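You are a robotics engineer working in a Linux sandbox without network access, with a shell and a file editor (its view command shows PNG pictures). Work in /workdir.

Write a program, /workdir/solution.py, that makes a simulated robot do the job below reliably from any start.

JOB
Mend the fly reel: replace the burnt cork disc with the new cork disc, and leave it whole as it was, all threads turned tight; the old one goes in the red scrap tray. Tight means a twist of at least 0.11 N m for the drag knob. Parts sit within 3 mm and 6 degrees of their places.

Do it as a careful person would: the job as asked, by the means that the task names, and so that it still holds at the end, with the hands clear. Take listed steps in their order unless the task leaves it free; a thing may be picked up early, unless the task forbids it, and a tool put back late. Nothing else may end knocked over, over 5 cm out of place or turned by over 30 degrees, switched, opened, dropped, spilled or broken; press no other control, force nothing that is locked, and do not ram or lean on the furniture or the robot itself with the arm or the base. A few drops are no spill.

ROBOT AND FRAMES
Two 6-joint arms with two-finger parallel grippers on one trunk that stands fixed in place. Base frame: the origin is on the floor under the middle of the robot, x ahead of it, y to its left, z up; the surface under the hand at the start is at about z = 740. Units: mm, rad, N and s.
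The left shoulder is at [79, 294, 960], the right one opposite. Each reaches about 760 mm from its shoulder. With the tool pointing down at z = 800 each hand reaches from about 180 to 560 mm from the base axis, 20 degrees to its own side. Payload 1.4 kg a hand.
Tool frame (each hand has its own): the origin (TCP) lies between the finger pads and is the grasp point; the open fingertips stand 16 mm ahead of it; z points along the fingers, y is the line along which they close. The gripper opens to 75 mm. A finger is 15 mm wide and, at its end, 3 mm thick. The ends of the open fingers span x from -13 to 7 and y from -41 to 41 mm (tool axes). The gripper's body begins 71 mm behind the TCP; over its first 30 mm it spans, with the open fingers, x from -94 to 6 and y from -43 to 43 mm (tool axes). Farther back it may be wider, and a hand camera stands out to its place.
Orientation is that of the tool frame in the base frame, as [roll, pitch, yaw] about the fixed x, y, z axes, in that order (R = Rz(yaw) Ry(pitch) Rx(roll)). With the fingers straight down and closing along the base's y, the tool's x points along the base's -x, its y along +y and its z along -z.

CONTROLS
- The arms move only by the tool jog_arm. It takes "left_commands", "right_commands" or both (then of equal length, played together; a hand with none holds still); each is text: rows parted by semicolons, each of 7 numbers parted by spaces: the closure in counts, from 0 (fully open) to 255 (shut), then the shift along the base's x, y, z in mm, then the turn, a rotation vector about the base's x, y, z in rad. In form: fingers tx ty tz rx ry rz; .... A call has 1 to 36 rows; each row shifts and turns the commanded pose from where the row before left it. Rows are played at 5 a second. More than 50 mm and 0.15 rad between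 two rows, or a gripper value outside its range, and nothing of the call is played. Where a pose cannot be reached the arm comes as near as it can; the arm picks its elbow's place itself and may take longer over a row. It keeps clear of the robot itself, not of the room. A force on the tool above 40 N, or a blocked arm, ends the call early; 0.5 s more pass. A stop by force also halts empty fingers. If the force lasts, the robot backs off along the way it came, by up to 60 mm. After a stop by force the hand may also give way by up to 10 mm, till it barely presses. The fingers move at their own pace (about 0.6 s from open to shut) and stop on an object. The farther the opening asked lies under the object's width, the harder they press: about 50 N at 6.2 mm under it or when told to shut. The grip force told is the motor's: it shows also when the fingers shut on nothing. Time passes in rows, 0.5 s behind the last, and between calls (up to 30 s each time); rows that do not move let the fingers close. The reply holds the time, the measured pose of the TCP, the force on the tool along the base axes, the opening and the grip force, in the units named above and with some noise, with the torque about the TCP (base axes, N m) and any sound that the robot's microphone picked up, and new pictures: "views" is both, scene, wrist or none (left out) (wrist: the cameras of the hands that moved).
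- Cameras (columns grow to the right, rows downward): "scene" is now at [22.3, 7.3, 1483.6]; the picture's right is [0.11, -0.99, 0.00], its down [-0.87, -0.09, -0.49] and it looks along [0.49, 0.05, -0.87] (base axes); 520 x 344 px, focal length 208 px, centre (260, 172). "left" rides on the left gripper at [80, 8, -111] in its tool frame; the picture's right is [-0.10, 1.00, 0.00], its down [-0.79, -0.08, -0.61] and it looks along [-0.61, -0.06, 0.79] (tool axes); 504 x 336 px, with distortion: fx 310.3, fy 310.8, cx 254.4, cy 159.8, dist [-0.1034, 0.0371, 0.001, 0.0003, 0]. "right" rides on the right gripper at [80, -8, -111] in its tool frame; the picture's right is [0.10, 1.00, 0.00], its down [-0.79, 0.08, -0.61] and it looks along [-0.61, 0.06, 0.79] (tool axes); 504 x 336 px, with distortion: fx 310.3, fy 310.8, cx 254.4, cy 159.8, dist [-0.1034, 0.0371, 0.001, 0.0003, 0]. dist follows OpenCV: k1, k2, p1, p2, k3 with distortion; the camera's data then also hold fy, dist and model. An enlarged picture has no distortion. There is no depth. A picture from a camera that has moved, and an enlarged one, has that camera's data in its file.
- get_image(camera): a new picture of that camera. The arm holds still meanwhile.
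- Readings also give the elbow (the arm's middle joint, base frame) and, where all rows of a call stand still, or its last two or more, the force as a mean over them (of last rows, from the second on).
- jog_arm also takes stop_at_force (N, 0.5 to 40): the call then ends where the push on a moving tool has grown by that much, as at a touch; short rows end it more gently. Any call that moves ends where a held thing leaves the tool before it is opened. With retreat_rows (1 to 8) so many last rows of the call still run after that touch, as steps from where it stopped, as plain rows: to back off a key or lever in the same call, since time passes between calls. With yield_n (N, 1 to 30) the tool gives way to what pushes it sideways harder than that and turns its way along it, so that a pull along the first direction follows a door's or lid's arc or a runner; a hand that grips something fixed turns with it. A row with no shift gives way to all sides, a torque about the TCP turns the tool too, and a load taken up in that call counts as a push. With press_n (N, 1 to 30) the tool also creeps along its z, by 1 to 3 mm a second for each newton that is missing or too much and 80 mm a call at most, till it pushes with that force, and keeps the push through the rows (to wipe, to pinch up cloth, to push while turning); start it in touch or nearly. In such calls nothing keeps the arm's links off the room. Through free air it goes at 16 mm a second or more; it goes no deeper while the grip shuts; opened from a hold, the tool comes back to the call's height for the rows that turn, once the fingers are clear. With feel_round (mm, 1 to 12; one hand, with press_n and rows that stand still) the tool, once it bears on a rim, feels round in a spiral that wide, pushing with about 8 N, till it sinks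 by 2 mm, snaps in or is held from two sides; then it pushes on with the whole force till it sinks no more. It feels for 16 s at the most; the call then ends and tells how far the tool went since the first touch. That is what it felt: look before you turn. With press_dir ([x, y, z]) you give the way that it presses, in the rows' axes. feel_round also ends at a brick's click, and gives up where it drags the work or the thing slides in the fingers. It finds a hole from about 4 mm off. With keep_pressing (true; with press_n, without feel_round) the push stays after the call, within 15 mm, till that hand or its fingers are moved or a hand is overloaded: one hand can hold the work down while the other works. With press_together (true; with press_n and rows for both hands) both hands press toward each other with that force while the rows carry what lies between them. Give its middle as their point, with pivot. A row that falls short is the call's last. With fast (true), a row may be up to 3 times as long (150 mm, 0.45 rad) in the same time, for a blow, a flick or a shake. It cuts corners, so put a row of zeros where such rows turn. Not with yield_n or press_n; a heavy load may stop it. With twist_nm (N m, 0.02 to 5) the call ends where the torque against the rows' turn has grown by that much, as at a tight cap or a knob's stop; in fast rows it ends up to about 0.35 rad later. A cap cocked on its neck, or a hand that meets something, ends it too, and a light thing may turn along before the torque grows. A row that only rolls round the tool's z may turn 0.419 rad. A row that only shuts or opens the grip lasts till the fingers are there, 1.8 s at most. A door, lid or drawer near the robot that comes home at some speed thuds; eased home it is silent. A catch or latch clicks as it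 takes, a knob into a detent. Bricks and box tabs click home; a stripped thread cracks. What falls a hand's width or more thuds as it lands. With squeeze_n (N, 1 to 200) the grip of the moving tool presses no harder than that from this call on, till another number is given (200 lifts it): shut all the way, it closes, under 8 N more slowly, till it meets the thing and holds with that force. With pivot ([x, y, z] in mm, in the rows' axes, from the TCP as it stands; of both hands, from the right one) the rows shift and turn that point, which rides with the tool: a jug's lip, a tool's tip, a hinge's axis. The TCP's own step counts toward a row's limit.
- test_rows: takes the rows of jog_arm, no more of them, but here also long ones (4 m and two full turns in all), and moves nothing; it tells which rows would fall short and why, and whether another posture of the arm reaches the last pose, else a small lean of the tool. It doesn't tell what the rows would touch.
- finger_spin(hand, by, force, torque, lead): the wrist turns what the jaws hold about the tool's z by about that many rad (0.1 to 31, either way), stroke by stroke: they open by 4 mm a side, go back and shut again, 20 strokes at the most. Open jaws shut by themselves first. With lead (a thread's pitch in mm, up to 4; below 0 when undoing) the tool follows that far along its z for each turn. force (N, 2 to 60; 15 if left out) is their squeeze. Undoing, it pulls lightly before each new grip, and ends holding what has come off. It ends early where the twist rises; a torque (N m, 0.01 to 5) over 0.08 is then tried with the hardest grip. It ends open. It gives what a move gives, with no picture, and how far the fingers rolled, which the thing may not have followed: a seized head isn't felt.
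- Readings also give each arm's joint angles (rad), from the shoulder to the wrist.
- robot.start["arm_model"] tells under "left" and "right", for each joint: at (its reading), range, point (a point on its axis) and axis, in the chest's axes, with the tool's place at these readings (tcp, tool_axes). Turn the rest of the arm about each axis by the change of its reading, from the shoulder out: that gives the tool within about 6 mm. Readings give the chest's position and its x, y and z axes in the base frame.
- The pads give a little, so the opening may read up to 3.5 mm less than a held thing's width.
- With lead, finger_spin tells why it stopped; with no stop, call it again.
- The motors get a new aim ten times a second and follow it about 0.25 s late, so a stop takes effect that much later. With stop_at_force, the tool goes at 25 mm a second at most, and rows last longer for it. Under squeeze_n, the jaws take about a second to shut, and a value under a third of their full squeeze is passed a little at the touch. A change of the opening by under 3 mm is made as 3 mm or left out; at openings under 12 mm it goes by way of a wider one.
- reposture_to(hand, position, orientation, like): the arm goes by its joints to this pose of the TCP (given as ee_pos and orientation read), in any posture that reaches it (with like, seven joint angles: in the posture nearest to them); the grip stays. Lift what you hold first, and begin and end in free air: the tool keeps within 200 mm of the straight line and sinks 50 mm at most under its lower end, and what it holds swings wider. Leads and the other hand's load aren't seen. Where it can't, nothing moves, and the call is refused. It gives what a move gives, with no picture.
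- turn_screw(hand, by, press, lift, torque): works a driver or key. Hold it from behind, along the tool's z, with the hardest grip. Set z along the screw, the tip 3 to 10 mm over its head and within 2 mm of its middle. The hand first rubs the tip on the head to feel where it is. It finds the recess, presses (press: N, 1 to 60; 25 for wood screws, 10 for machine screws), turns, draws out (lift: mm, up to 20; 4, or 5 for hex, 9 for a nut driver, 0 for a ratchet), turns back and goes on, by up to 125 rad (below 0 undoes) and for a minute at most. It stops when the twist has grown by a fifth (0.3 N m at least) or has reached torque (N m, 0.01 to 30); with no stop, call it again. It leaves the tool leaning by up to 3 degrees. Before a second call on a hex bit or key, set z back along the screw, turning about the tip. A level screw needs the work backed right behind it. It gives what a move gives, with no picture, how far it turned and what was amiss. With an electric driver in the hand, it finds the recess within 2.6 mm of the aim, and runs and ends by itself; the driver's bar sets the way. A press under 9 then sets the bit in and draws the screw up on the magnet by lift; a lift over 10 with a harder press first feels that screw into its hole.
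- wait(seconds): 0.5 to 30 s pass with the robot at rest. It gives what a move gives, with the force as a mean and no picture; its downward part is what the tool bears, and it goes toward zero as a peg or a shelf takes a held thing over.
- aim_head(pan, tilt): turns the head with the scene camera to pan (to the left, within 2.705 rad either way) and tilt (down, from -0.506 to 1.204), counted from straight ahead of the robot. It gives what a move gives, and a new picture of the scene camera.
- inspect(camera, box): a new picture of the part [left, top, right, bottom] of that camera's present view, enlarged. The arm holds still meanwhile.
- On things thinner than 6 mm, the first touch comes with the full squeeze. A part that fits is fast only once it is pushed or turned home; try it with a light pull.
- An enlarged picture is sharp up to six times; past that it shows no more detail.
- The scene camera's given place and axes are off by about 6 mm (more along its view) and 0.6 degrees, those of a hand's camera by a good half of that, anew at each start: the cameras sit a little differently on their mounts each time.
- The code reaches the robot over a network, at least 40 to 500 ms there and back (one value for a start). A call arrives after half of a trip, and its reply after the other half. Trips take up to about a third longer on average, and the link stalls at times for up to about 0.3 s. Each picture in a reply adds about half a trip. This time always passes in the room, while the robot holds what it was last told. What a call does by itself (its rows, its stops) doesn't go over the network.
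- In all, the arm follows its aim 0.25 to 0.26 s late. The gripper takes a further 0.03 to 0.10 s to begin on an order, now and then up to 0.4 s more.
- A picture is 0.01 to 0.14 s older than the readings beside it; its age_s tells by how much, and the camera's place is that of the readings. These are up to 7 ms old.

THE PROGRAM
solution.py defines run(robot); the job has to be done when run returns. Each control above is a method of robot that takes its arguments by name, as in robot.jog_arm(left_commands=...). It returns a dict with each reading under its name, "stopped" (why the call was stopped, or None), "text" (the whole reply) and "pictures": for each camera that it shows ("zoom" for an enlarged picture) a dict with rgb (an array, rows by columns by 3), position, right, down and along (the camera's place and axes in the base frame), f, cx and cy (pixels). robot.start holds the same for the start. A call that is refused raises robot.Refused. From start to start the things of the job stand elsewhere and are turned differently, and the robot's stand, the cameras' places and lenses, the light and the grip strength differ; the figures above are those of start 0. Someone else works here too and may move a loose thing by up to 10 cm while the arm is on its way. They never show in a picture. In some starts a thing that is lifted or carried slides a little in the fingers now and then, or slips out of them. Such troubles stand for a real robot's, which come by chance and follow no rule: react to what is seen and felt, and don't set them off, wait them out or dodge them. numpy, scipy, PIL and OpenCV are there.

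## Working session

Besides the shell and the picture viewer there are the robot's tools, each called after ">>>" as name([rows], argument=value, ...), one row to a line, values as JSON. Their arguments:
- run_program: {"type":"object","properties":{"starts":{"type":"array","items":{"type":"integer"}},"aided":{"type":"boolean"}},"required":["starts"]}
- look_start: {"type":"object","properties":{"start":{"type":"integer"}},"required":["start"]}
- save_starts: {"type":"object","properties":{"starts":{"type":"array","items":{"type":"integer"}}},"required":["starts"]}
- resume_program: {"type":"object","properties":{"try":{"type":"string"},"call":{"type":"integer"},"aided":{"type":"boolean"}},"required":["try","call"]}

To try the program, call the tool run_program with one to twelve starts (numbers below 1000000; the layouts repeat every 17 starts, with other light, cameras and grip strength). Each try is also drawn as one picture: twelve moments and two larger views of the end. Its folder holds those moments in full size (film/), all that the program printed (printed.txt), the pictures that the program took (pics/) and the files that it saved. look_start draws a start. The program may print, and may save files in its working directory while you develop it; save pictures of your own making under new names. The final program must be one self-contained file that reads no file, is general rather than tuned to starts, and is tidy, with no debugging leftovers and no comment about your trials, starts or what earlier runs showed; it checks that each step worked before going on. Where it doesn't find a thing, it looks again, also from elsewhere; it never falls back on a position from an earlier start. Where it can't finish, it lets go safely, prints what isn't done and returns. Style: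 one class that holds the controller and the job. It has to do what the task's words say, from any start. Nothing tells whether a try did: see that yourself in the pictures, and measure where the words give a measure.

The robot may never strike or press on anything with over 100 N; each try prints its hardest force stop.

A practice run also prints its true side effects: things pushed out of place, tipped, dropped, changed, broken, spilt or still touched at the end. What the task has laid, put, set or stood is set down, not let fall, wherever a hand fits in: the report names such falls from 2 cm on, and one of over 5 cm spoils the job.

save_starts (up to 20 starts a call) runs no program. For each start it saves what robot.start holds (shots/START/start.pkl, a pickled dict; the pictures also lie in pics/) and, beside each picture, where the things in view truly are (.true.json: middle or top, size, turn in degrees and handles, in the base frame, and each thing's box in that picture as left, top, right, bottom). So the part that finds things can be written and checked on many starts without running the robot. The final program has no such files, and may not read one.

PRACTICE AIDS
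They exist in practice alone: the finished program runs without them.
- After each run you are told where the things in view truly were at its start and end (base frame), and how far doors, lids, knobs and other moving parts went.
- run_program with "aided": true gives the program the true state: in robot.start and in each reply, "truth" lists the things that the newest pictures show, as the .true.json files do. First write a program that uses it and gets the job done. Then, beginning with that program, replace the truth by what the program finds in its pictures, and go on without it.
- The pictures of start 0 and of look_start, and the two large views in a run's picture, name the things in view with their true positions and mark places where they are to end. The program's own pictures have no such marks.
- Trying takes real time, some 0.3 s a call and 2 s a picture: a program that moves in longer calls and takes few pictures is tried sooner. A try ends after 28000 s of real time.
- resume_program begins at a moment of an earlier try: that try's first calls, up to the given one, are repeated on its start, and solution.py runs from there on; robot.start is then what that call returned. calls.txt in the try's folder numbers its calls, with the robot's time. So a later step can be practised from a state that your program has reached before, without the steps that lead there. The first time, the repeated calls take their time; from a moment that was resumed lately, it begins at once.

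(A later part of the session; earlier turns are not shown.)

```bash
cd /workdir && sed -n 330,760p dev/job.py
```

```text
    def fingers(self, gap, **options):
        self.closure[self.hand] = int(np.clip(round(255 * (1 - gap / 75.2)), 0, 255))
        self.play([np.zeros(6)] * 2, **options)

    def park(self):
        self.lift(self.cruise())
        x, y = self.shoulder(self.hand)
        self.move(self.downward([x + 190, y + 200 * np.sign(y), TABLE + 260], 0.8 * np.sign(y)), 40)

    def use(self, hand):
        """Changes to a hand; the other one gets out of its way."""
        if self.hand not in (None, hand):
            self.park()
        self.hand = hand

    # ---- pictures

    @staticmethod
    def given_camera(picture):
        return pose(squared(np.c_[picture['right'], picture['down'], picture['along']]), picture['position'])

    @staticmethod
    def project(view, points):
        local = carry(inv(view['camera']), np.atleast_2d(points))
        return view['centre'] + view['f'] * local[..., :2] / local[..., 2:]

    def view(self, picture, on_hand):
        """A picture with its slopes, its calibrated camera and the mask of what the fingers leave free."""
        smooth = cv2.GaussianBlur(np.sqrt(picture['rgb'].astype(np.float32) * 255), (0, 0), 0.8)
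        view = dict(rgb=picture['rgb'], f=picture['f'], centre=np.array([picture['cx'], picture['cy']]),
                    camera=self.given_camera(picture), free=np.ones(smooth.shape[:2], np.uint8),
                    slopes=(cv2.Sobel(smooth, -1, 1, 0) / 8, cv2.Sobel(smooth, -1, 0, 1) / 8))
        if on_hand:
            view['angles'] = self.read_angles(view['camera'] @ inv(self.given_mount[self.hand]))
            view['tool'] = self.true_chain(view['angles'])[0]
            view['camera'] = view['tool'] @ self.mount[self.hand]
            for side in (-1, 1):
                corners = (np.r_[FINGER, FINGER_BACK] + [0, self.gap() / 2, 0]) * [1, side, 1]
                view = self.masked(view, carry(view['tool'], corners))
        return view

    def masked(self, view, corners):
        mask = np.zeros_like(view['free'])
        cv2.fillPoly(mask, [self.project(view, corners).round().astype(np.int32)], 1)
        return dict(view, free=view['free'] & (1 - cv2.dilate(mask, np.ones((7, 7), np.uint8))))

    def without(self, view, name, frame):
        """The view without what a part at this pose covers."""
        for x, y, radius, low, high in PARTS[name]['shape']['solids']:
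            points = np.array(arc(radius + 1, low, range(0, 360, 15)) + arc(radius + 1, high, range(0, 360, 15))) + [x, y, 0]
            points = carry(frame, points)
            if carry(inv(view['camera']), points)[:, 2].min() > 20:
                hull = cv2.convexHull(self.project(view, points).astype(np.float32), returnPoints=False)
                view = self.masked(view, points[hull.ravel()])
        return view

    def past_held(self, view):
        return self.without(view, self.held, view['tool'] @ self.hold) if self.held else view

    def past_others(self, view, name):
        """The view without the other parts, which could be mistaken for this one."""
        for other in PARTS:
            if other not in (name, self.held) and (other in self.stack or other in self.places):
                view = self.without(view, other, self.lying(other))
        return view

    def enlarge(self, place, radius, scene=False):
        """An enlarged picture that shows a ball of this radius round a place."""
        camera = 'scene' if scene else self.hand
        whole = self.robot.start['pictures'][camera]
        local = carry(inv(self.head if scene else self.tool() @ self.mount[camera]), place)
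        size = np.array(whole['rgb'].shape[1::-1], float)
        half = size / 2 * np.clip(2 * whole['f'] * max(radius, 42) / local[2] / size[1], 1 / 6, 1)
        slope = local[:2] / local[2]
        slope = slope * (1 + whole.get('dist', [0])[0] * min(slope @ slope, 1))
        middle = np.clip([whole['cx'], whole['cy']] + whole['f'] * slope, half, size - half)
        box = [int(v) for v in np.r_[middle - half, middle + half].round()]
        return self.view(self.call('inspect', camera=camera, box=box)['pictures']['zoom'], not scene)

    # ---- fitting shapes

    @staticmethod
    def hidden(points, eye, solids):
        result, sight = np.zeros(len(points), bool), eye - points
        for x, y, radius, low, high in solids:
            offset = points[:, :2] - [x, y]
            a, b = (sight[:, :2] ** 2).sum(1) + 1e-9, (offset * sight[:, :2]).sum(1)
            square = b * b - a * ((offset ** 2).sum(1) - (radius - 0.25) ** 2)
            root = np.sqrt(np.maximum(square, 0))
            levels = (np.array([[low + 0.25], [high - 0.25]]) - points[:, 2]) / sight[:, 2]
            enter = np.maximum(np.maximum((-b - root) / a, levels.min(0)), 0)
            result |= (square > 0) & (np.minimum((root - b) / a, levels.max(0)) > enter)
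        return result

    def outline(self, view, shape, frame):
        """Points on the visible edges of a shape, with their pixels and the edges' normals in the picture."""
        eye = carry(inv(frame), view['camera'][:3, 3])
        density = view['f'] / norm(eye) / 5
        points, tangents = [], []
        for x, y, radius, z in shape.get('rings', ()):
            count = int(np.clip(2 * np.pi * radius * density, 10, 200))
            angle = np.arange(count) * 2 * np.pi / count
            points.append([x, y, z] + radius * np.c_[np.cos(angle), np.sin(angle), 0 * angle])
            tangents.append(np.c_[-np.sin(angle), np.cos(angle), 0 * angle])
        lines = [np.array(line, float) for line in shape.get('lines', ())]
        for radius, low, high in shape.get('flanks', ()):
            for side in (-1, 1):
                angle = np.arctan2(eye[1], eye[0]) + side * np.arccos(min(1, radius / norm(eye[:2])))
                lines.append(np.array([[radius * np.cos(angle), radius * np.sin(angle), z] for z in (low, high)]))
        for line in lines:
            for a, b in zip(line[:-1], line[1:]):
                count = int(max(2, norm(b - a) * density))
                points.append(a + np.outer((np.arange(count) + 0.5) / count, b - a))
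                tangents.append(np.tile((b - a) / norm(b - a), (count, 1)))
        points, tangents = np.vstack(points), np.vstack(tangents)
        seen = ~self.hidden(points, eye, shape.get('solids', ()))
        world = carry(frame, points[seen])
        pixels = self.project(view, world)
        along = self.project(view, carry(frame, points[seen] + 0.1 * tangents[seen])) - pixels
        return world, pixels, along[:, ::-1] * [-1, 1] / norm(along, axis=1)[:, None]

    @staticmethod
    def edge_layers(view):
        """How much of an edge there is near each pixel, for twelve directions."""
        if 'layers' not in view:
            gx, gy = view['slopes']
            layers = []
            for angle in np.arange(12) * np.pi / 12:
                c, s = np.float32(np.cos(angle)), np.float32(np.sin(angle))
                layer = np.clip((norm(gx * c + gy * s, axis=2) - 2 * norm(gy * c - gx * s, axis=2)) / 6, 0, 1)
                layers.append(np.pad(cv2.GaussianBlur(cv2.dilate(layer, np.ones((3, 3))), (0, 0), 1.5) * view['free'], 1))
            view['layers'] = np.array(layers)
        return view['layers']

    def votes(self, view, shape, frame, shifts):
        """How well a shape meets the edges of a picture at each of these shifts."""
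        layers = self.edge_layers(view)
        world, _, normals = self.outline(view, shape, frame)
        every = len(world) // 120 + 1
        bins = np.round(np.arctan2(normals[::every, 1], normals[::every, 0]) * 12 / np.pi).astype(int) % 12
        pixels = self.project(view, world[::every] + shifts[:, None])
        pixels = np.clip(pixels + 1, 0, np.array(layers.shape[:0:-1]) - 1).astype(int)
        return layers[bins, pixels[..., 1], pixels[..., 0]].mean(1)

    def search(self, views, shape, frame, radius, levels=(0,)):
        """The shift of a shape, within a radius, at which most of its edges meet edges of the pictures."""
        step = 2.5 * norm(frame[:3, 3] - views[0]['camera'][:3, 3]) / views[0]['f']
        tiles = int(np.ceil(radius / 35))
        half = radius / tiles
        axis = np.linspace(-half, half, 2 * int(half / step) + 3)
        shifts = np.stack(np.meshgrid(axis, axis, levels), -1).reshape(-1, 3)
        best, result = -1, frame
        for i, j in np.ndindex(tiles, tiles):
            middle = shifted(frame, np.array([2 * i + 1 - tiles, 2 * j + 1 - tiles, 0]) * half)
            votes = sum(self.votes(view, shape, middle, shifts) for view in views)
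            if votes.max() > best:
                best, result = votes.max(), shifted(middle, shifts[votes.argmax()])
        return result, best

    def nearest_edges(self, view, shape, frame, reach):
        """Gives how far off an edge is from each point in view, if there is one, how the pose moves it, and which these are."""
        height, width = view['free'].shape
        world, pixels, normals = self.outline(view, shape, frame)
        keep = np.all((pixels > 3) & (pixels < [width - 4, height - 4]), axis=1)
        keep[keep] = view['free'][pixels[keep, 1].astype(int), pixels[keep, 0].astype(int)] > 0
        if not keep.any():
            return np.zeros(0), np.zeros(0, bool), np.zeros((0, 6)), keep
        world, pixels, normals = world[keep], pixels[keep], normals[keep]
        steps = np.arange(-reach, reach + 0.01, 0.25)
        spots = (pixels[:, None] + steps[:, None] * normals[:, None] - 0.5).astype(np.float32)
        gx, gy = (cv2.remap(slope, spots[..., 0], spots[..., 1], cv2.INTER_CUBIC, borderMode=cv2.BORDER_REPLICATE)
                  for slope in view['slopes'])
        nx, ny = normals.T[:, :, None, None]
        across, along = norm(gx * nx + gy * ny, axis=2), norm(gx * ny - gy * nx, axis=2)
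        peak = (across >= np.roll(across, 1, 1)) & (across > np.roll(across, -1, 1)) & (across > np.maximum(2 * along, 2.5))
        peak[:, [0, -1]] = False
        merit = peak * np.minimum(across, 15) * np.exp(-0.5 * (steps / (0.6 * reach)) ** 2)
        local = carry(inv(view['camera']), world)
        pull = np.c_[normals, -(normals * local[:, :2]).sum(1) / local[:, 2]] * view['f'] / local[:, 2:]
        pull = pull @ view['camera'][:3, :3].T
        return steps[merit.argmax(1)], merit.max(1) > 0, np.c_[pull, np.cross(world - frame[:3, 3], pull)], keep

    def refine(self, views, shape, frame, spread, reaches=(6, 5, 4, 3, 2, 2), visible=0.2):
        """Fits a shape's pose to the edges near it; gives it with the share of the outline that is met."""
        moved, prior = np.zeros(6), np.diag(1 / np.array(spread) ** 2)
        for reach in reaches:
            edges = [self.nearest_edges(view, shape, frame, reach) for view in views]
            miss, found, jacobian, in_view = map(np.concatenate, zip(*edges))
            if in_view.mean() < visible:
                return frame, 0.0
            step = np.zeros(6)
            for _ in range(6):
                weight = found / (1 + ((miss - jacobian @ step) * 4 / reach) ** 2)
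                step = np.linalg.solve(jacobian.T @ (jacobian * weight[:, None]) + prior, jacobian.T @ (weight * miss) - prior @ moved)
            moved += step
            frame = pose(turn(step[3:]) @ frame[:3, :3], frame[:3, 3] + step[:3])
        return frame, float(np.mean(found & (abs(miss - jacobian @ step) < 1.2)))

    def handle_side(self, view, shape, frame, seat):
        """Of the ten turns at which the spool's holes look alike, the one that has the black handle in its place."""
        patch = np.array([(35.1 + x, y, seat + 44.3) for x in (-2.5, 0, 2.5) for y in (-2.5, 0, 2.5)])
        turns, shades = [frame @ upright((0, 0, 0), angle) for angle in np.arange(10) * np.pi / 5], []
        for turned in turns:
            u, v = np.clip(self.project(view, carry(turned, patch)), 0, np.array(view['free'].shape[::-1]) - 1).astype(int).T
            red, green, _ = np.median(view['rgb'][v, u], axis=0)
            seen = view['free'][v, u] & ~self.hidden(patch, carry(inv(turned), view['camera'][:3, 3]), shape['solids'])
            shades.append(green + 2 * abs(green - red) if seen.mean() > 0.7 else np.inf)
        return turns[np.argmin(shades)] if 1.5 * min(shades) + 10 < shades[0] < np.inf else frame

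    def seat(self, name):
        """The height of a part on the spindle; the topmost one may stand over its place."""
        return PARTS[name]['seat'] + (self.rise if name == self.stack[-1] else 0)

    def shape(self, name):
        """The shape of a thing; that of the reel holds what is on its spindle."""
        if name != 'reel':
            return PARTS[name]['shape']
        whole = dict(rings=FRAME['rings'][:1], solids=[]) if 'spool' in self.stack else dict(FRAME)
        for part in self.stack:
            shape, seat = PARTS[part]['shape'], self.seat(part)
            whole['solids'] = whole['solids'] + [(x, y, r, low + seat, high + seat) for x, y, r, low, high in shape['solids']]
            if part == 'spool' or 'spool' not in self.stack:
                whole['rings'] = whole['rings'] + [(x, y, r, z + seat) for x, y, r, z in shape['rings']]
        return whole

    def shows_spool(self, name):
        return name == 'spool' or name == 'reel' and 'spool' in self.stack

    def turns(self, name):
        """The turns that have to be tried for a thing that may stand any way round."""
        if self.shows_spool(name):
            return np.radians(range(-15, 16, 6))
        return np.radians(range(0, 360, 9) if name == 'reel' else [0])

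    def fit(self, view, name, frame, doubt, levels=(-2, 0, 2), tilt=0.002, turned=False, visible=0.2):
        """Searches for a thing round a pose and refines the best places; gives its pose and the fit's quality."""
        if name == 'tray':
            return self.red_tray(view)
        shape = self.shape(name)
        if turned:
            trials = [self.search([view], shape, frame @ upright((0, 0, 0), angle), doubt) for angle in self.turns(name)]
            frame, doubt = max(trials, key=lambda trial: trial[1])[0], min(doubt, 12)
        spread = (5, 5, 3, tilt, tilt, 0.1)
        fits = [self.refine([view], shape, self.search([view], shape, frame, doubt, [level])[0], spread, visible=visible)
                for level in levels]
        found, quality = max(fits, key=lambda fit: fit[1])
        if self.shows_spool(name):
            found = self.handle_side(view, shape, found, self.seat('spool') if name == 'reel' else 0)
            found, quality = self.refine([view], shape, found, spread, (3, 2, 2), visible)
        return found, quality

    def plan(self, view, level=0.0):
        """A picture as if seen from straight above, for things at this height; black where it shows nothing."""
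        pixels = (self.project(view, GRID + UP * level) - 0.5).astype(np.float32)
        picture = cv2.GaussianBlur(view['rgb'], (0, 0), 0.8) * view['free'][..., None]
        return cv2.remap(picture, pixels[..., 0], pixels[..., 1], cv2.INTER_LINEAR)

    def red_tray(self, view):
        """The pose at which a red patch matches the tray's outline best, and the match's quality."""
        red, green, blue = self.plan(view, 16).astype(np.float32).transpose(2, 0, 1) + 5
        patch = ((red > 1.6 * green) & (blue > 0.75 * green)).astype(np.float32)
        x, y = np.mgrid[-34:35, -34:35] * CELL
        matches = []
        for angle in np.radians(range(0, 180, 6)):
            out = np.maximum(abs(x * np.cos(angle) + y * np.sin(angle)) - 55, abs(y * np.cos(angle) - x * np.sin(angle)) - 45)
            votes = cv2.filter2D(patch, -1, ((out < 0) - 1.0 * ((out > 2) & (out < 12))) / (out < 0).sum(), borderType=cv2.BORDER_CONSTANT)
            matches.append((upright(GRID.reshape(-1, 3)[votes.argmax()], angle), float(votes.max())))
        return max(matches, key=lambda match: match[1])

    def look(self, name, doubt=5.0, guess=None, **options):
        """Looks for a thing near a guess or its last known place with the hand's camera; gives the view with its pose, or None."""
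        guess = self.places[name] if guess is None else guess
        middle = guess[:3, 3] + UP * (28 if name in ('reel', 'spool') else 8)
        view = self.past_held(self.enlarge(middle, max(RADIUS[name] + 3 + doubt, 3 * doubt)))
        if name in PARTS and doubt > 20:
            view, options = self.past_others(view, name), dict(options, visible=0.6)
        found, quality = self.fit(view, name, guess, doubt, **options)
        if quality < SURE + 0.1 and len(self.turns(name)) > 1:
            found, quality = max((found, quality), self.fit(view, name, guess, doubt, turned=True, **options), key=lambda fit: fit[1])
        self.seen(name, view, found, quality)  #DEV
        if quality < SURE:
            return None
        self.places[name] = upright(found[:3, 3], yaw_of(found))
        if name == 'reel' and not self.shows_spool(name):
            self.frame_yaw = yaw_of(found)
        return dict(view, found=found)

    def watch(self, name, doubt=5.0, **options):
        """As look, for a thing that has to be there."""
        view = self.look(name, doubt, **options)
        if view is None:
            raise RuntimeError(f'the {name} is no longer where it was')
        return view

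    # ---- the table as the head sees it

    def survey(self, pan, tilt):
        """The head's picture of the table."""
        self.head = self.given_camera(self.call('aim_head', pan=pan, tilt=tilt)['pictures']['scene'])
        return self.enlarge(np.array([400, 400 * pan, TABLE]), 380, scene=True)

    def map_room(self, view):
        """Maps how much free room there is round each place on the table."""
        plan = self.plan(view)
        tones = np.log(plan + 15.0) @ np.array([[0.58, 0.58, 0.58], [1.6, -1.6, 0], [0, -1.6, 1.6]]).T
        steps = norm(cv2.morphologyEx(tones, cv2.MORPH_GRADIENT, np.ones((3, 3))), axis=2)
        even = ((steps < 0.22) & (plan.max(2) > 0)).astype(np.uint8)
        _, labels, sizes, _ = cv2.connectedComponentsWithStats(cv2.erode(even, np.ones((7, 7))), connectivity=4)
        table = cv2.dilate((labels == 1 + sizes[1:, cv2.CC_STAT_AREA].argmax()).astype(np.uint8), np.ones((7, 7)))
        _, labels, sizes, _ = cv2.connectedComponentsWithStats(1 - cv2.morphologyEx(table, cv2.MORPH_CLOSE, np.ones((2, 2))))
        table = (labels == 0) | (sizes[labels, cv2.CC_STAT_AREA] < 25)
        self.room = CELL * cv2.distanceTransform(np.pad(table.astype(np.uint8), 1), cv2.DIST_L2, 5)[1:-1, 1:-1]

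    def candidates(self, name, view, level):
        """The places at which the head's picture of the table looks most like a thing."""
        if name == 'tray':
            return [self.red_tray(view)[0]]
        shape, turns, trials = self.shape(name), self.turns(name), []
        if name == 'reel' and not self.shows_spool(name):
            shape, turns = dict(rings=shape['rings'], solids=shape['solids']), [0]
        for i in range(14, GRID.shape[0], 28):
            for j in range(14, GRID.shape[1], 28):
                if min(self.away(hand, GRID[i, j]) for hand in self.hands) < 600:
                    trials += [self.search([view], shape, upright(GRID[i, j] + UP * level, angle), 14 * CELL) for angle in turns]
        taken = [frame for other, frame in self.places.items() if other in PARTS and other != name and other not in self.stack]
        best = []
        for frame, _ in sorted(trials, key=lambda trial: -trial[1]):
            if all(norm((frame - other)[:2, 3]) > 30 for other in best + taken):
                best.append(frame)
        return best[:4]

    def spot(self, name, view, level):
        """Finds a thing anywhere on the table: the likeliest places of the head's picture are enlarged and fitted."""
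        best = SURE
        for frame in self.candidates(name, view, level):
            close = self.enlarge(frame[:3, 3] + UP * 15, RADIUS[name] + 40, scene=True)
            found, quality = self.fit(close, name, frame, 12, (0,), turned=True)
            self.seen(f'scene {name}', close, found, quality)  #DEV
            if quality > best:
                best, self.places[name] = quality, upright(np.r_[found[:2, 3], TABLE + level], yaw_of(found))
        return best > SURE

    def locate(self, name, level=0.0):
        """Finds a thing anywhere on the table: with the head's camera from several angles, else with the hands' cameras."""
        self.park()
        for angles in HEAD_POSES:
            view = self.survey(*angles)
            if angles == HEAD_POSES[0]:
                self.map_room(view)
            if self.spot(name, view, level):
                return
        worker = self.hand
        found = any(self.sweep(name, hand) for hand in ([worker] if self.held else self.hands))
        self.use(worker)
        if not found:
            raise RuntimeError(f'the {name} is not to be seen')

    def sweep(self, name, hand):
        """Looks for a thing all over a hand's side of the table."""
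        self.use(hand)
        for x, y in ((260, 340), (380, 340), (380, 170), (260, 170), (260, 0), (380, 0)):
            place = np.array([x, y * np.sign(self.shoulder(hand)[1]), TABLE])
            self.travel(self.over(place, 170))
            if self.look(name, 120, upright(place + turn(UP * self.bearing(place)) @ [60, 0, 0]), levels=LEVELS):
                return True
        return False

    def free_place(self, name, hands):
        """A free place for a part, near the reel and within reach of these hands."""
        room = self.room
        for other, frame in self.places.items():
            if other != name and other not in self.stack:
                room = np.minimum(room, norm(GRID[..., :2] - frame[:2, 3], axis=2) - RADIUS[other] - 4)
        need = max(45, RADIUS[name] + 12)
        cost = norm(GRID - self.places['reel'][:3, 3], axis=2) + 1.5 * np.clip(need + 20 - room, 0, None) + 20 * np.clip(need - room, 0, None)
        for hand in hands:
            away = self.away(hand, GRID)
            cost += 0.3 * away + 1.5 * np.clip(away - 455, 0, None) + 20 * np.clip(abs(away - 365) - 135, 0, None)
        self.p('   free place', name, GRID.reshape(-1, 3)[cost.argmin()], room.ravel()[cost.argmin()])  #DEV
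        return GRID.reshape(-1, 3)[cost.argmin()]

    # ---- calibration

    def find_mount(self):
        """Takes the camera's place on the hand from its picture of the fingers."""
        view = self.enlarge(self.tool()[:3, 3], 52)
        view['free'][:] = 1
        shape = dict(lines=[(FINGER + [0, self.gap() / 2, 0]) * [1, side, 1] for side in (-1, 1)])
        guess = self.search([view], shape, view['tool'], 14, range(-10, 11, 2))[0]
        seen, quality = self.refine([view], shape, guess, (4, 4, 4, 0.003, 0.003, 0.003))
        if quality < SURE:
            raise RuntimeError(f'the {self.hand} camera does not show its fingers')
        self.mount[self.hand] = inv(seen) @ view['camera']
        self.p('mount', quality, (self.mount[self.hand] - self.given_mount[self.hand])[:3, 3])  #DEV

    def learn(self, sightings):
        """Fits the joints' offsets and the arm's shift so that all sightings show one reel, level on the table."""
        hand = self.hand
        for _ in range(3):
            rows, misses = [], []
            first = self.true_chain(sightings[0][0])[0] @ sightings[0][1]
            weight = 1 / np.array([0.7, 0.7, 0.6, 0.003, 0.003, 0.004])
            for angles, seen in sightings:
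                tool, axes, points = self.true_chain(angles)
                reel = tool @ seen
                block = np.c_[np.c_[np.cross(axes, reel[:3, 3] - points), axes].T, np.eye(6, 3), -np.eye(6)[:, [0, 1, 5]]]
                rows.append(block * weight[:, None])
                misses.append(weight * np.r_[first[:2, 3] - reel[:2, 3], TABLE - reel[2, 3], np.cross(reel[:3, 2], UP)[:2],
                                             wrap(yaw_of(first) - yaw_of(reel))])
            tool, axes, points = self.true_chain(sightings[0][0])
            rows.append(np.c_[np.cross(axes, tool[:3, 3] - points).T, np.eye(3, 6)] / 7)
            misses.append((self.chain(sightings[0][0])[0] - tool)[:3, 3] / 7)
            spread = np.array([0.008, 0.007, 0.01, 0.045, 0.04, 0.045, 20, 20, 5, 100, 100, 100])
            rows.append(np.diag(1 / spread))
            misses.append(np.r_[[0, -0.003, 0.014, 0, 0, 0] - self.offsets[hand], -self.shift[hand], 0, 0, 0] / spread)
            step = np.linalg.lstsq(np.vstack(rows), np.concatenate(misses), rcond=None)[0]
            self.offsets[hand], self.shift[hand] = self.offsets[hand] + step[:6], self.shift[hand] + step[6:9]
        return self.true_chain(sightings[-1][0])[0] @ sightings[-1][1]

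    def over(self, place, height, roll=0.0, lean=0.0):
        """A tool pose that points at a place from above, or as near to it as the arm reaches."""
        out, lean = self.bearing(place), max(lean, self.lean_for(place))
        for back in range(0, 400, 10):
            spot = place[:2] - (back + (height - 40) * np.tan(lean) * np.cos(roll)) * np.array([np.cos(out), np.sin(out)])
            tool = self.downward(np.r_[spot, TABLE + height], out + roll / (1 + back / 100), lean * np.cos(roll))
            if self.posture(tool, 0.8) is not None:
                return tool
        raise RuntimeError(f'the {self.hand} hand does not get near {place.round()}')

    def calibrate(self, hand):
        """Learns an arm's errors from several views of the reel, and ties its frame to that of the head's camera."""
```

```bash
cd /workdir && sed -n 760,1200p dev/job.py
```

```text
        """Learns an arm's errors from several views of the reel, and ties its frame to that of the head's camera."""
        self.use(hand)
        self.offsets[hand], self.shift[hand] = np.zeros(6), np.zeros(3)
        sightings = []
        try:
            for height, roll, lean in ((130, 0, 0), (100, 1.2, 0), (100, -1.2, 0), (100, 0, 0.35), (95, 0, 0)):
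                self.travel(self.over(self.places['reel'][:3, 3], height, roll, lean))
                if not sightings:
                    self.find_mount()
                view = self.watch('reel', 15 if sightings else 35, levels=(-8, -4, 0, 4, 8), tilt=0.05)
                sightings.append((view['angles'], inv(view['tool']) @ view['found']))
                found = self.learn(sightings)
                self.places['reel'] = upright(found[:3, 3], yaw_of(found))
        finally:
            self.locate('reel')
        scatter = max(norm((self.true_chain(angles)[0] @ seen - found)[:3, 3]) for angles, seen in sightings)
        self.p('   cal', round(scatter, 2), found[:3, 3], np.degrees(self.offsets[hand]), self.shift[hand], (self.places['reel'] - found)[:2, 3])  #DEV
        tie = (self.places['reel'] - found)[:3, 3] * [1, 1, 0]
        if scatter > 9 or norm(tie) > 40:
            raise RuntimeError(f'the {hand} camera\'s views of the reel do not agree')
        self.shift[hand] = self.shift[hand] + tie

    # ---- handling parts

    def stance(self, place, wish=None):
        """The heading nearest to the wished one with which the arm works at a place."""
        out = self.bearing(place)
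        roll = 0.0 if wish is None else np.clip(wrap(wish - out), -1.7, 1.7)
        for other in sorted([roll, *np.linspace(-1.5, 1.5, 13)], key=lambda other: abs(other - roll)):
            tools = [self.downward(np.r_[place[:2], TABLE + height], out + other, self.lean) for height in (15, 118)]
            if all(self.posture(tool, 0.5) is not None for tool in tools):
                return out + other
        raise RuntimeError(f'the {self.hand} hand does not reach {place.round()}')

    def beside(self, place, height, back=0.0, aside=0.0):
        """A tool pose from which the camera sees a place past the fingers and their load."""
        return self.over(place + turn(UP * self.bearing(place)) @ [-back, aside, 0], height)

    def sighted(self, name):
        """Goes to where a thing was last seen and tells if it is there."""
        place = self.places[name][:3, 3]
        side = np.sign(wrap(self.bearing(self.tool()[:3, 3]) - self.bearing(place)))
        self.travel(self.beside(place, self.cruise(), *((20, 85 * side) if self.held == 'spool' else ())))
        return self.look(name, 25, levels=(-4, 0, 4)) is not None

    def look_round(self, name):
        """Looks for a thing where it was last seen, then from several places round about."""
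        known = self.places[name]
        if self.sighted(name):
            return True
        for back, aside in ((60, 70), (60, -70), (140, 0), (-20, 0)):
            self.travel(self.beside(known[:3, 3], 150, back, aside))
            if self.look(name, 120, levels=LEVELS + TABLE - known[2, 3]) and self.sighted(name):
                return True
            self.places[name] = known
        return False

    def find(self, name):
        """Makes sure of a thing's place, wherever it has been moved to."""
        known = self.places[name]
        if not self.look_round(name):
            self.locate(name, known[2, 3] - TABLE)
            if not self.look_round(name):
                self.places[name] = known
                raise RuntimeError(f'the {name} is not to be seen')

    def lying(self, name):
        """The last known pose of a part, on the reel or off it."""
        if name not in self.stack:
            return self.places[name]
        return shifted(self.places['reel'], UP * self.seat(name))

    def gripping(self, name, heading):
        """The tool pose that has the ends of the fingers on both sides of a part."""
        place = self.lying(name)[:3, 3] + UP * (PARTS[name]['grip'] - 12 + 5 * self.lean)
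        return self.downward(place, heading, self.lean) @ upright((0, 0, -12))

    def close_in(self, name, heading, clears=(20, 0)):
        """Brings the open fingers round a part, with a look after each step."""
        for clear in clears:
            for _ in range(4):
                self.settle(shifted(self.gripping(name, heading), UP * clear), 0.9 + clear / 20)
                view = self.watch('reel' if name in self.stack else name)
                miss = (self.gripping(name, heading) - view['tool'])[:3, 3] + UP * clear
                if norm(miss[:2]) < 1.4 + clear / 15 and abs(miss[2]) < 1.8 + clear / 5:
                    break
        return view

    def grip(self, name, squeeze):
        self.fingers(0, squeeze_n=squeeze)
        self.show('gripped')  #DEV
        if not self.spans(name):
            raise RuntimeError(f'the fingers have missed the {name}')

    def check_hold(self):
        """Measures how the held part sits in the fingers, and tells if it sits straight."""
        view = self.enlarge(carry(self.tool() @ self.hold, UP * PARTS[self.held]['grip'] / 2), RADIUS[self.held] + 12)
        found, quality = self.fit(view, self.held, view['tool'] @ self.hold, 6, (-9, -6, -3, 0, 2), tilt=0.004)
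        self.seen('held ' + self.held, view, found, quality)  #DEV
        if quality > LIKELY:
            self.hold = inv(view['tool']) @ found
        return quality > LIKELY

    def pick(self, name, hand, goal):
        """Lifts a part off the table or the spindle, in a grip with which the hand also reaches the goal."""
        self.use(hand)
        self.p('PICK', name, self.hand)  #DEV
        self.fingers(PARTS[name]['width'] + 13)
        self.find('reel' if name in self.stack else name)
        frame = self.lying(name)
        self.lean = self.lean_for(frame[:3, 3], goal)
        wish = self.bearing(frame[:3, 3])
        if name == 'spool':
            wish += 0 if self.frame_yaw is None else wrap(yaw_of(frame) - self.frame_yaw) / 2
            askew = wrap(2 * (wish - yaw_of(frame))) / 2
            wish += np.clip(askew, -0.6, 0.6) - askew
        self.close_in(name, self.stance(frame[:3, 3], wish))
        self.grip(name, PARTS[name]['squeeze'])
        tool = self.tool()
        self.held, self.hold = name, inv(tool) @ self.lying(name)
        self.hold[1, 3] = 0
        if name in self.stack:
            self.stack.pop()
            self.rise = 0.0
            if name == 'knob':
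                self.try_knob(tool)
        for level in np.linspace(self.tool()[2, 3], TABLE + self.cruise(), 4)[1:]:
            self.move(shifted(tool, UP * (level - tool[2, 3])), 7)
        self.tr(name, 'frame')  #DEV
        if not self.check_hold():
            raise RuntimeError(f'the {name} does not sit straight in the fingers')

    def try_knob(self, tool):
        """Lifts the gripped knob a little; sets it back if the reel comes along."""
        level = self.places['reel'][2, 3]
        self.lift(tool[2, 3] - TABLE + 11, 4)
        view = self.look('reel', levels=(0, 4, 8, 12), tilt=0.02)
        if view is None or view['found'][2, 3] > level + 3.5:
            self.move(tool, 3)
            self.let_go()
            self.places['reel'][2, 3] = level
            self.stack.append('knob')
            self.rise = THREAD - 1
            raise RuntimeError('the knob is still on its thread')

    def holding(self, place, heading):
        """The tool pose that has the held part level at a place."""
        tool = inv(self.hold)
        return upright(place, heading - self.heading(tool)) @ tool

    def let_go(self):
        """Presses the held part home, opens the fingers and draws them up."""
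        angles, name = self.read_angles(), self.held
        self.play(self.steps([self.loaded(angles, push) for push in (0, 0.7, 1.4, 2, 2.5, 2.5)]))
        self.show('pressed')  #DEV
        frame = self.tool() @ self.hold
        self.play(self.steps([self.loaded(angles, push) for push in (2.5, 1.5, 1)]))
        self.held, self.places[name] = None, upright(frame[:3, 3], yaw_of(frame))
        self.fingers(PARTS[name]['width'] + 8)
        self.move(shifted(self.tool(), UP * 25), 8)

    def lay(self, place):
        """Sets the held part down at a place."""
        name = self.held
        self.p('LAY', name, place)  #DEV
        heading = self.stance(place, self.heading(self.tool()))
        self.travel(self.holding(np.r_[place[:2], TABLE + SPINDLE + 12], heading))
        straight = self.check_hold()
        if self.lower(place, heading, (45, 25, 10), 6):
            self.move(self.holding(place, heading), 4)
        elif straight:
            self.room[norm(GRID - place, axis=2) < 60] = 0
            raise RuntimeError(f'something is in the way of the {name}')
        self.let_go()
        if not self.look(name, 8):
            self.missing = name
            raise RuntimeError(f'the {name} does not lie where it was set down')
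        self.tr(name)  #DEV

    def lower(self, place, heading, heights, slack):
        """Lowers the held part over a place, step by step, and tells if it has got to the last of the heights."""
        for height in heights:
            for _ in range(2):
                self.move(self.holding(place + UP * height, heading), slack)
                self.p(f'   down {height:.0f}', (self.tool() @ self.hold)[:3, 3] - place, self.now[self.hand + '_ft_force'])  #DEV
                if (self.tool() @ self.hold)[2, 3] - place[2] < height + slack:
                    break
            else:
                self.relax()
                return False
        return True

    def check_rim(self):
        """Takes the reel's place from the little of its frame that shows past the held spool."""
        view = self.past_held(self.enlarge(self.places['reel'][:3, 3], 70))
        found, quality = self.refine([view], self.shape('reel'), self.places['reel'], (1, 1, 0.3, 1e-4, 1e-4, 0.02), (10, 8, 6, 4, 3, 2), 0.04)
        self.seen('reel', view, found, quality)  #DEV
        if quality > LIKELY:
            self.places['reel'] = upright(found[:3, 3], yaw_of(found))
        elif quality:
            raise RuntimeError('the reel is no longer where it was')

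    def put_on(self):
        """Slides the held part down the spindle, turned as it was on the frame; feels round where it catches."""
        name = self.held
        self.p('PUT ON', name)  #DEV
        self.find('reel')
        reel = self.places['reel']
        heading = self.stance(reel[:3, 3], self.heading(reel @ inv(self.hold)) if name in ('plate', 'spool') else None)
        self.settle(self.holding(reel[:3, 3] + UP * (SPINDLE + 12), heading), 2)
        if name == 'spool':
            self.check_rim()
        else:
            self.watch('reel')
        if not self.check_hold():
            raise RuntimeError(f'the {name} does not sit straight in the fingers')
        rise = THREAD if name == 'knob' else 0.0
        seat = PARTS[name]['seat'] + rise
        for x, y in ((0, 0), (0, -1.8), (0, 1.8), (1.8, 0), (-1.8, 0)):
            place = carry(self.places['reel'], np.array([x, y, 0]))
            top = (self.tool() @ self.hold)[2, 3] - place[2]
            heights = [height for height in (66, 62, 57, 49, 40, 32, 24, 16) if seat + 2 < height < top]
            if self.lower(place, heading, heights + [seat], 2.6):
                self.let_go()
                self.stack.append(name)
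                self.rise = rise
                return
            self.p('   BLOCKED')  #DEV
            self.lift(self.tool()[2, 3] - TABLE + 7, 4)
            self.check_hold()
        raise RuntimeError(f'the {name} does not slide down the spindle')

    def rise_of(self, name, view, rises=(0, 3, 6, 9)):
        """How far a part on the spindle stands over its seat, or None if it isn't there."""
        part, reel = PARTS[name], view['found']
        play = 0.03 if name == 'knob' else 0.15
        fits = [self.refine([view], part['shape'], shifted(reel, reel[:3, 2] * (part['seat'] + rise)), (play, play, 3, 1e-4, 1e-4, 1e-4))
                for rise in rises]
        found, quality = max(fits, key=lambda fit: fit[1])
        self.p('   rise of', name, round((inv(reel) @ found)[2, 3] - part['seat'], 2), round(quality, 2))  #DEV
        return (inv(reel) @ found)[2, 3] - part['seat'] if quality > LIKELY else None

    def sits_well(self, name):
        """Tells from a picture if the part last put on is down on its seat and the right way round."""
        view = self.look('reel')
        if view is None:
            self.find('reel')
            view = self.watch('reel')
        rise = self.rise_of(name, view, range(0, int(SPINDLE - PARTS[name]['seat']), 3))
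        self.tr(name, 'frame')  #DEV
        if rise is None:
            self.missing, self.rise = self.stack.pop(), 0.0
            self.places[name] = upright(np.r_[view['found'][:2, 3], TABLE], yaw_of(self.places[name]))
            raise RuntimeError(f'the {name} is not on the spindle')
        if rise > (THREAD if name == 'knob' else 0) + 2.8:
            self.rise = rise
            return False
        return name != 'spool' or abs(wrap(yaw_of(view['found']) - self.frame_yaw)) < 0.06

    # ---- the knob

    def reach_knob(self, roll, clears=(0,)):
        """Brings the open fingers round the knob and measures how far it is undone."""
        self.fingers(38)
        rise = self.rise_of('knob', self.close_in('knob', self.bearing(self.places['reel'][:3, 3]) + roll, clears))
        self.tr('knob', 'frame', 'spool')  #DEV
        if rise is None:
            raise RuntimeError('the knob is not to be seen on the spindle')
        if abs(rise - self.rise) > 2:
            self.rise = float(np.clip(rise - np.sign(rise - self.rise), 0, THREAD))

    def stroke(self, angle, push=14.0, pace=0.13):
        """Turns the knob by one stroke of the wrist; the push holds the reel on the table, and keeps it near its home."""
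        self.grip('knob', 200)
        rise = np.clip(self.rise + angle / (2 * np.pi), 0, THREAD)
        homeward = np.clip(0.4 * (self.home - self.places['reel'])[:2, 3], -2.5, 2.5)
        torque = self.twist(angle, push, np.r_[homeward, rise - self.rise], pace)
        self.rise = rise
        self.fingers(38)
        return torque

    def start_turning(self):
        """Goes to the reel with the nearer hand; gives the longest stroke that it can make there."""
        self.use(self.nearest('reel'))
        self.fingers(38)
        self.find('reel')
        self.home = self.places['reel']
        self.lean = self.lean_for(self.home[:3, 3])
        return STROKE if self.lean < 0.18 else STROKE / 3

    def unscrew(self):
        stroke, spare = self.start_turning(), 5.0
        for count in range(60):
            self.reach_knob(-stroke / 2, (0,) if count else (20, 0))
            spare -= stroke * (self.rise == THREAD)
            if spare < 0:
                return
            self.stroke(stroke)
        raise RuntimeError('the knob does not come undone')

    def tighten(self):
        """Runs the knob down, then turns it in short strokes until the reel, pressed on the table, turns along."""
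        stroke, push, torques = self.start_turning(), 20.0, [0.0]
        self.reach_knob(stroke / 2, (20, 0))
        for _ in range(90):
            before, left = yaw_of(self.places['reel']), min(stroke, 2 * np.pi * self.rise)
            if left > 0.3:
                self.stroke(-left)
                self.reach_knob(min(stroke / 2, np.pi * self.rise + 0.15))
                continue
            torques.append(self.stroke(-0.3, push, 0.05))
            self.reach_knob(0.15)
            along = wrap(10 * (before - yaw_of(self.places['reel']))) / 10 > 0.08
            self.p('   TIGHT', round(np.degrees(wrap(before - yaw_of(self.places['reel']))), 1), torques[-1], round(self.rise, 2))  #DEV
            if self.rise < 0.1 and (min(torques[-2:]) > 2.2 * TIGHT or along and max(torques[-2:]) > 1.5 * TIGHT):
                return
            push = min(push + 5 * along, 28)
        raise RuntimeError('the knob does not get tight')

    # ---- the job

    def nearest(self, *names):
        """The hand that has the least far to reach for all of these things."""
        return min(self.hands, key=lambda hand: max(self.away(hand, self.lying(name)[:3, 3]) for name in names))

    def fetch(self, name, goal):
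        """Takes a part into a hand that reaches the goal, if need be by way of a place that both hands reach."""
        hand = self.nearest(name, goal)
        if max(self.away(hand, self.lying(thing)[:3, 3]) for thing in (name, goal)) > REACH and self.nearest(name) != self.nearest(goal):
            place = self.free_place(name, self.hands)
            self.pick(name, self.nearest(name), place)
            self.lay(place)
            hand = self.nearest(goal)
        self.pick(name, hand, self.places[goal][:3, 3])

    def find_things(self):
        for hand in self.hands:
            self.use(hand)
        for name, level in (('reel', 0), ('new cork', 16), ('tray', 0)):
            if name not in self.places:
                self.locate(name, level)

    def take_off(self, name):
        if name in self.stack:
            if name == 'knob':
                self.unscrew()
            hand = self.nearest('reel')
            place = self.free_place(name, [hand])
            self.pick(name, hand, place)
            self.lay(place)

    def in_tray(self, name):
        return bool(np.all(abs(carry(inv(self.places['tray']), self.lying(name)[:3, 3])) < [40, 30, 12]))

    def throw_out(self, name):
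        if not self.in_tray(name):
            self.fetch(name, 'tray')
            self.find('tray')
            self.lay(self.places['tray'][:3, 3] + UP * TRAY_FLOOR)
        if not self.in_tray(name):
            raise RuntimeError(f'the {name} is not in the tray')

    def fit_on(self, name):
        for _ in range(4):
            if name in self.stack and self.sits_well(name):
                return
            self.fetch(name, 'reel')
            self.put_on()
        raise RuntimeError(f'the {name} does not sit well on the spindle')

    def back_on_spindle(self, name):
        """Tells if a part that has slipped out of the fingers has come to lie on the spindle."""
        self.stack.append(name)
        self.rise = THREAD if name == 'knob' else 0.0
        if not self.sighted('reel') or self.rise_of(name, self.watch('reel')) is None:
            self.stack.pop()
            self.rise = 0.0
        return name in self.stack

    def recover(self):
        """Gets the hand clear and empty after a trouble, and looks for a part that is missing."""
        if not self.held:
            self.fingers(min(max(self.gap(), PARTS[self.missing]['width'] if self.missing else 0) + 12, 75))
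        self.lift(self.cruise())
        if self.missing: self.p('  lost', self.missing, self.places[self.missing][:3, 3], self.places['reel'][:3, 3]); self.call('get_image', camera=self.hand); self.tr(self.missing)  #DEV
        if self.held:
            self.lay(self.free_place(self.held, [self.hand]))
        elif self.missing:
            near = norm((self.places[self.missing] - self.places['reel'])[:2, 3]) < 20
            if not (near and self.back_on_spindle(self.missing)):
                self.find(self.missing)
            self.missing = None

    def attempt(self, step, *arguments):
        """Does a step, and takes it up again after a trouble."""
        for count in range(TRIES):
            try:
                if count:
                    self.recover()
                return step(*arguments)
            except RuntimeError as trouble:
                self.p('TROUBLE', trouble)  #DEV
                if count == TRIES - 1:
                    raise

    def withdraw(self):
        """Leaves the hand empty and clear of everything."""
        for step in (self.recover, self.park) if self.held else (lambda: self.fingers(min(self.gap() + 12, 75)), self.park):
            try:
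                step()
            except RuntimeError as trouble:
                print(f'While withdrawing: {trouble}')

    def mend(self):
        steps = [('find the reel, the new cork and the tray', self.find_things)]
        steps += [(f'measure the {hand} arm', self.calibrate, hand) for hand in self.hands]
        steps += [(f'take off the {name}', self.take_off, name) for name in ('knob', 'spool', 'plate')]
        steps += [('lay the burnt cork in the tray', self.throw_out, 'burnt cork')]
        steps += [(f'put on the {name}', self.fit_on, name) for name in ('new cork', 'plate', 'spool', 'knob')]
        steps += [('tighten the knob', self.tighten)]
        try:
            while steps:
                self.attempt(*steps[0][1:])
                steps.pop(0)
            self.p('DONE')  #DEV
        except RuntimeError as trouble:
            print(f'Stopped because {trouble}. Not done: ' + '; '.join(step[0] for step in steps) + '.')
        self.withdraw()


def run(robot):
    ReelMender(robot).mend()
```

```bash
cd /workdir && cat dev/devtail.py dev/build.sh dev/ed.py dev/sum.sh; cat dev/e14.py; ls runs | tail -5
```

```text
import pickle, traceback
np.set_printoptions(precision=2,suppress=True,linewidth=200)
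class Dev(ReelMender):
    def __init__(s,robot):
        s.log=[]; s.truth={}; s.out=open('out.txt','w'); s.fits=[]; super().__init__(robot); s.note(robot.start,'start',{})
    def note(s,o,name,kw):
        for t in (o.get('truth') or []): s.truth[t['name']]=t
        s.log.append((len(s.log),name,kw,{k:(v if k!='pictures' else {c:{a:b for a,b in p.items() if a!='rgb'} for c,p in v.items()}) for k,v in o.items() if k!='text' or name!='inspect'},
          dict(offsets=dict(s.offsets),shift=dict(s.shift),mount=dict(s.mount),hand=s.hand,held=s.held,hold=s.hold,stack=list(s.stack),places=dict(s.places),head=s.head)))
    def call(s,name,**kw):
        o=super().call(name,**kw); s.note(o,name,kw)
        if o['stopped']: s.p('  STOP',name,o['stopped'])
        L=[l for l in o['text'].split('\n') if not l.startswith(('left','right','time','chest','head','stop')) and l.strip()]
        if name=='jog_arm' and L: s.p('   TEXT',L)
        return o
    def p(s,*a): print(len(s.log)-1,*a,file=s.out,flush=True)
    def show(s,tag=''):
        o=s.now; h=s.hand; T=s.tool()
        s.p(tag,'t',o['time_s'],T[:3,3],np.degrees(Rotation.from_matrix(T[:3,:3]@np.diag([-1.,1,-1])).as_euler('xyz')),'F',o[h+'_ft_force'],'T',o[h+'_torque'],'gap',o[h+'_finger_gap'],o[h+'_gripper_force'])
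    def seen(s,name,v,G,q):
        s.fits.append((len(s.log)-1,name,G,q))
        s.p('  see',name,round(q,2),G[:3,3],np.degrees(G[:2,2]),round(np.degrees(yaw_of(G)),1),*(['in tool',(inv(v['tool'])@G)[:3,3]] if 'tool' in v else []))
    def tr(s,*names): s.p('   truth',[(n,s.truth[n]['centre'],s.truth[n]['yaw'],s.truth[n]['tilt']) for n in s.truth if any(k in n for k in names) and 'centre' in s.truth[n]])
    def save(s): pickle.dump((s.log,s.fits),open('log.pkl','wb'))
    def true_pose(s,n):
        t=s.truth[n]; return upright(t['centre'][:2]+[t['foot_top_z'][0]],np.radians(t['yaw']))
def run(robot):
    d=Dev(robot)
    try: experiment(d)
    except Exception as e: traceback.print_exc(file=d.out); print(repr(e)[:90])
    finally: d.save(); d.out.flush()
def experiment(d): d.mend()
#!/bin/bash
# build.sh [experiment]  -> dev solution;  build.sh final -> clean solution
cd /workdir/dev
if [ "$1" = final ]; then grep -v '#DEV' job.py > ../solution.py; else cat job.py devtail.py $1 > ../solution.py; fi
python3 -m py_compile ../solution.py && rm -rf ../__pycache__
s=open('/workdir/dev/job.py').read()
def rep(a,b):
    global s
    assert s.count(a)==1,(s.count(a),a)
    s=s.replace(a,b)
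def section(start,end,new):
    global s
    assert s.count(start)==1,(s.count(start),start)
    i=s.index(start); j=s.index(end,i+1); s=s[:i]+new+s[j:]
def save(): open('/workdir/dev/job.py','w').write(s)
#!/bin/bash
# sum.sh NNN [pattern]
P=${2:-"TROUBLE|lost|DONE|Error"}
for d in /workdir/runs/$1_start*; do echo "== ${d##*start}: $(grep -E "$P" $d/out.txt | sed 's/stopped in row [0-9]* //; s/; the commanded pose is now the measured one//; s/  */ /g' | cut -c1-110 | awk '{printf "%s | ", $0}')"; done
KEY={'knob':'drag knob','spool':'reel spool','plate':'ratchet plate','burnt cork':'burnt cork disc','new cork':'new cork disc'}
class Chaos(Dev):
    at=None
    def play(s,rows,**o):
        if s.held and s.at is not None:
            z=(s.tool()@s.hold)[2,3]-TABLE+np.cumsum([r[2] for r in rows]); k=np.where(z>s.at)[0]
            if len(k):
                s.at=None; Dev.play(s,rows[:k[0]+1]); c=int(255*(1-(s.gap()+5)/75.2)); h=(s.tool()@s.hold)[2,3]-TABLE
                s.call('jog_arm',**{s.hand+'_commands':f'{c} 0 0 0 0 0 0;{c} 0 0 0 0 0 0;255 0 0 0 0 0 0;255 0 0 0 0 0 0;255 0 0 0 0 0 0;255 0 0 0 0 0 0;255 0 0 0 0 0 0'})
                s.call('get_image',camera='scene'); s.call('get_image',camera=s.hand); t=s.truth[KEY[s.held]]
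                s.p('DROP',s.held,'from',round(h),'z',t['centre'][2],'tilt',t['tilt']); rows=[np.zeros(6)]*2
        Dev.play(s,rows,**o)
def run(robot):
    d=Chaos(robot)
    try: experiment(d)
    except Exception as e: traceback.print_exc(file=d.out); print(repr(e)[:90])
    finally: d.save(); d.out.flush()
def experiment(d):
    rng=np.random.default_rng(int(d.now['pictures']['scene']['rgb'].sum()))
    d.attempt(d.find_things)
    for h in d.hands: d.attempt(d.calibrate,h)
    d.attempt(d.unscrew); h=d.nearest('reel'); R=lambda:d.places['reel'][:3,3]
    for name in ('knob','spool','plate','burnt cork'):
        for k in range(3 if name=='knob' else 2):
            if name not in d.stack: break
            d.at=rng.uniform(56 if name=='knob' else 40,67)
            try: d.pick(name,h,R())
            except RuntimeError as e: d.p('TROUBLE',e)
            d.at=None
            d.recover()
        if name in d.stack:
            place=d.free_place(name,[h]); d.pick(name,h,place); d.lay(place)
021_start23
021_start24
021_start25
021_start26
021_start28
```

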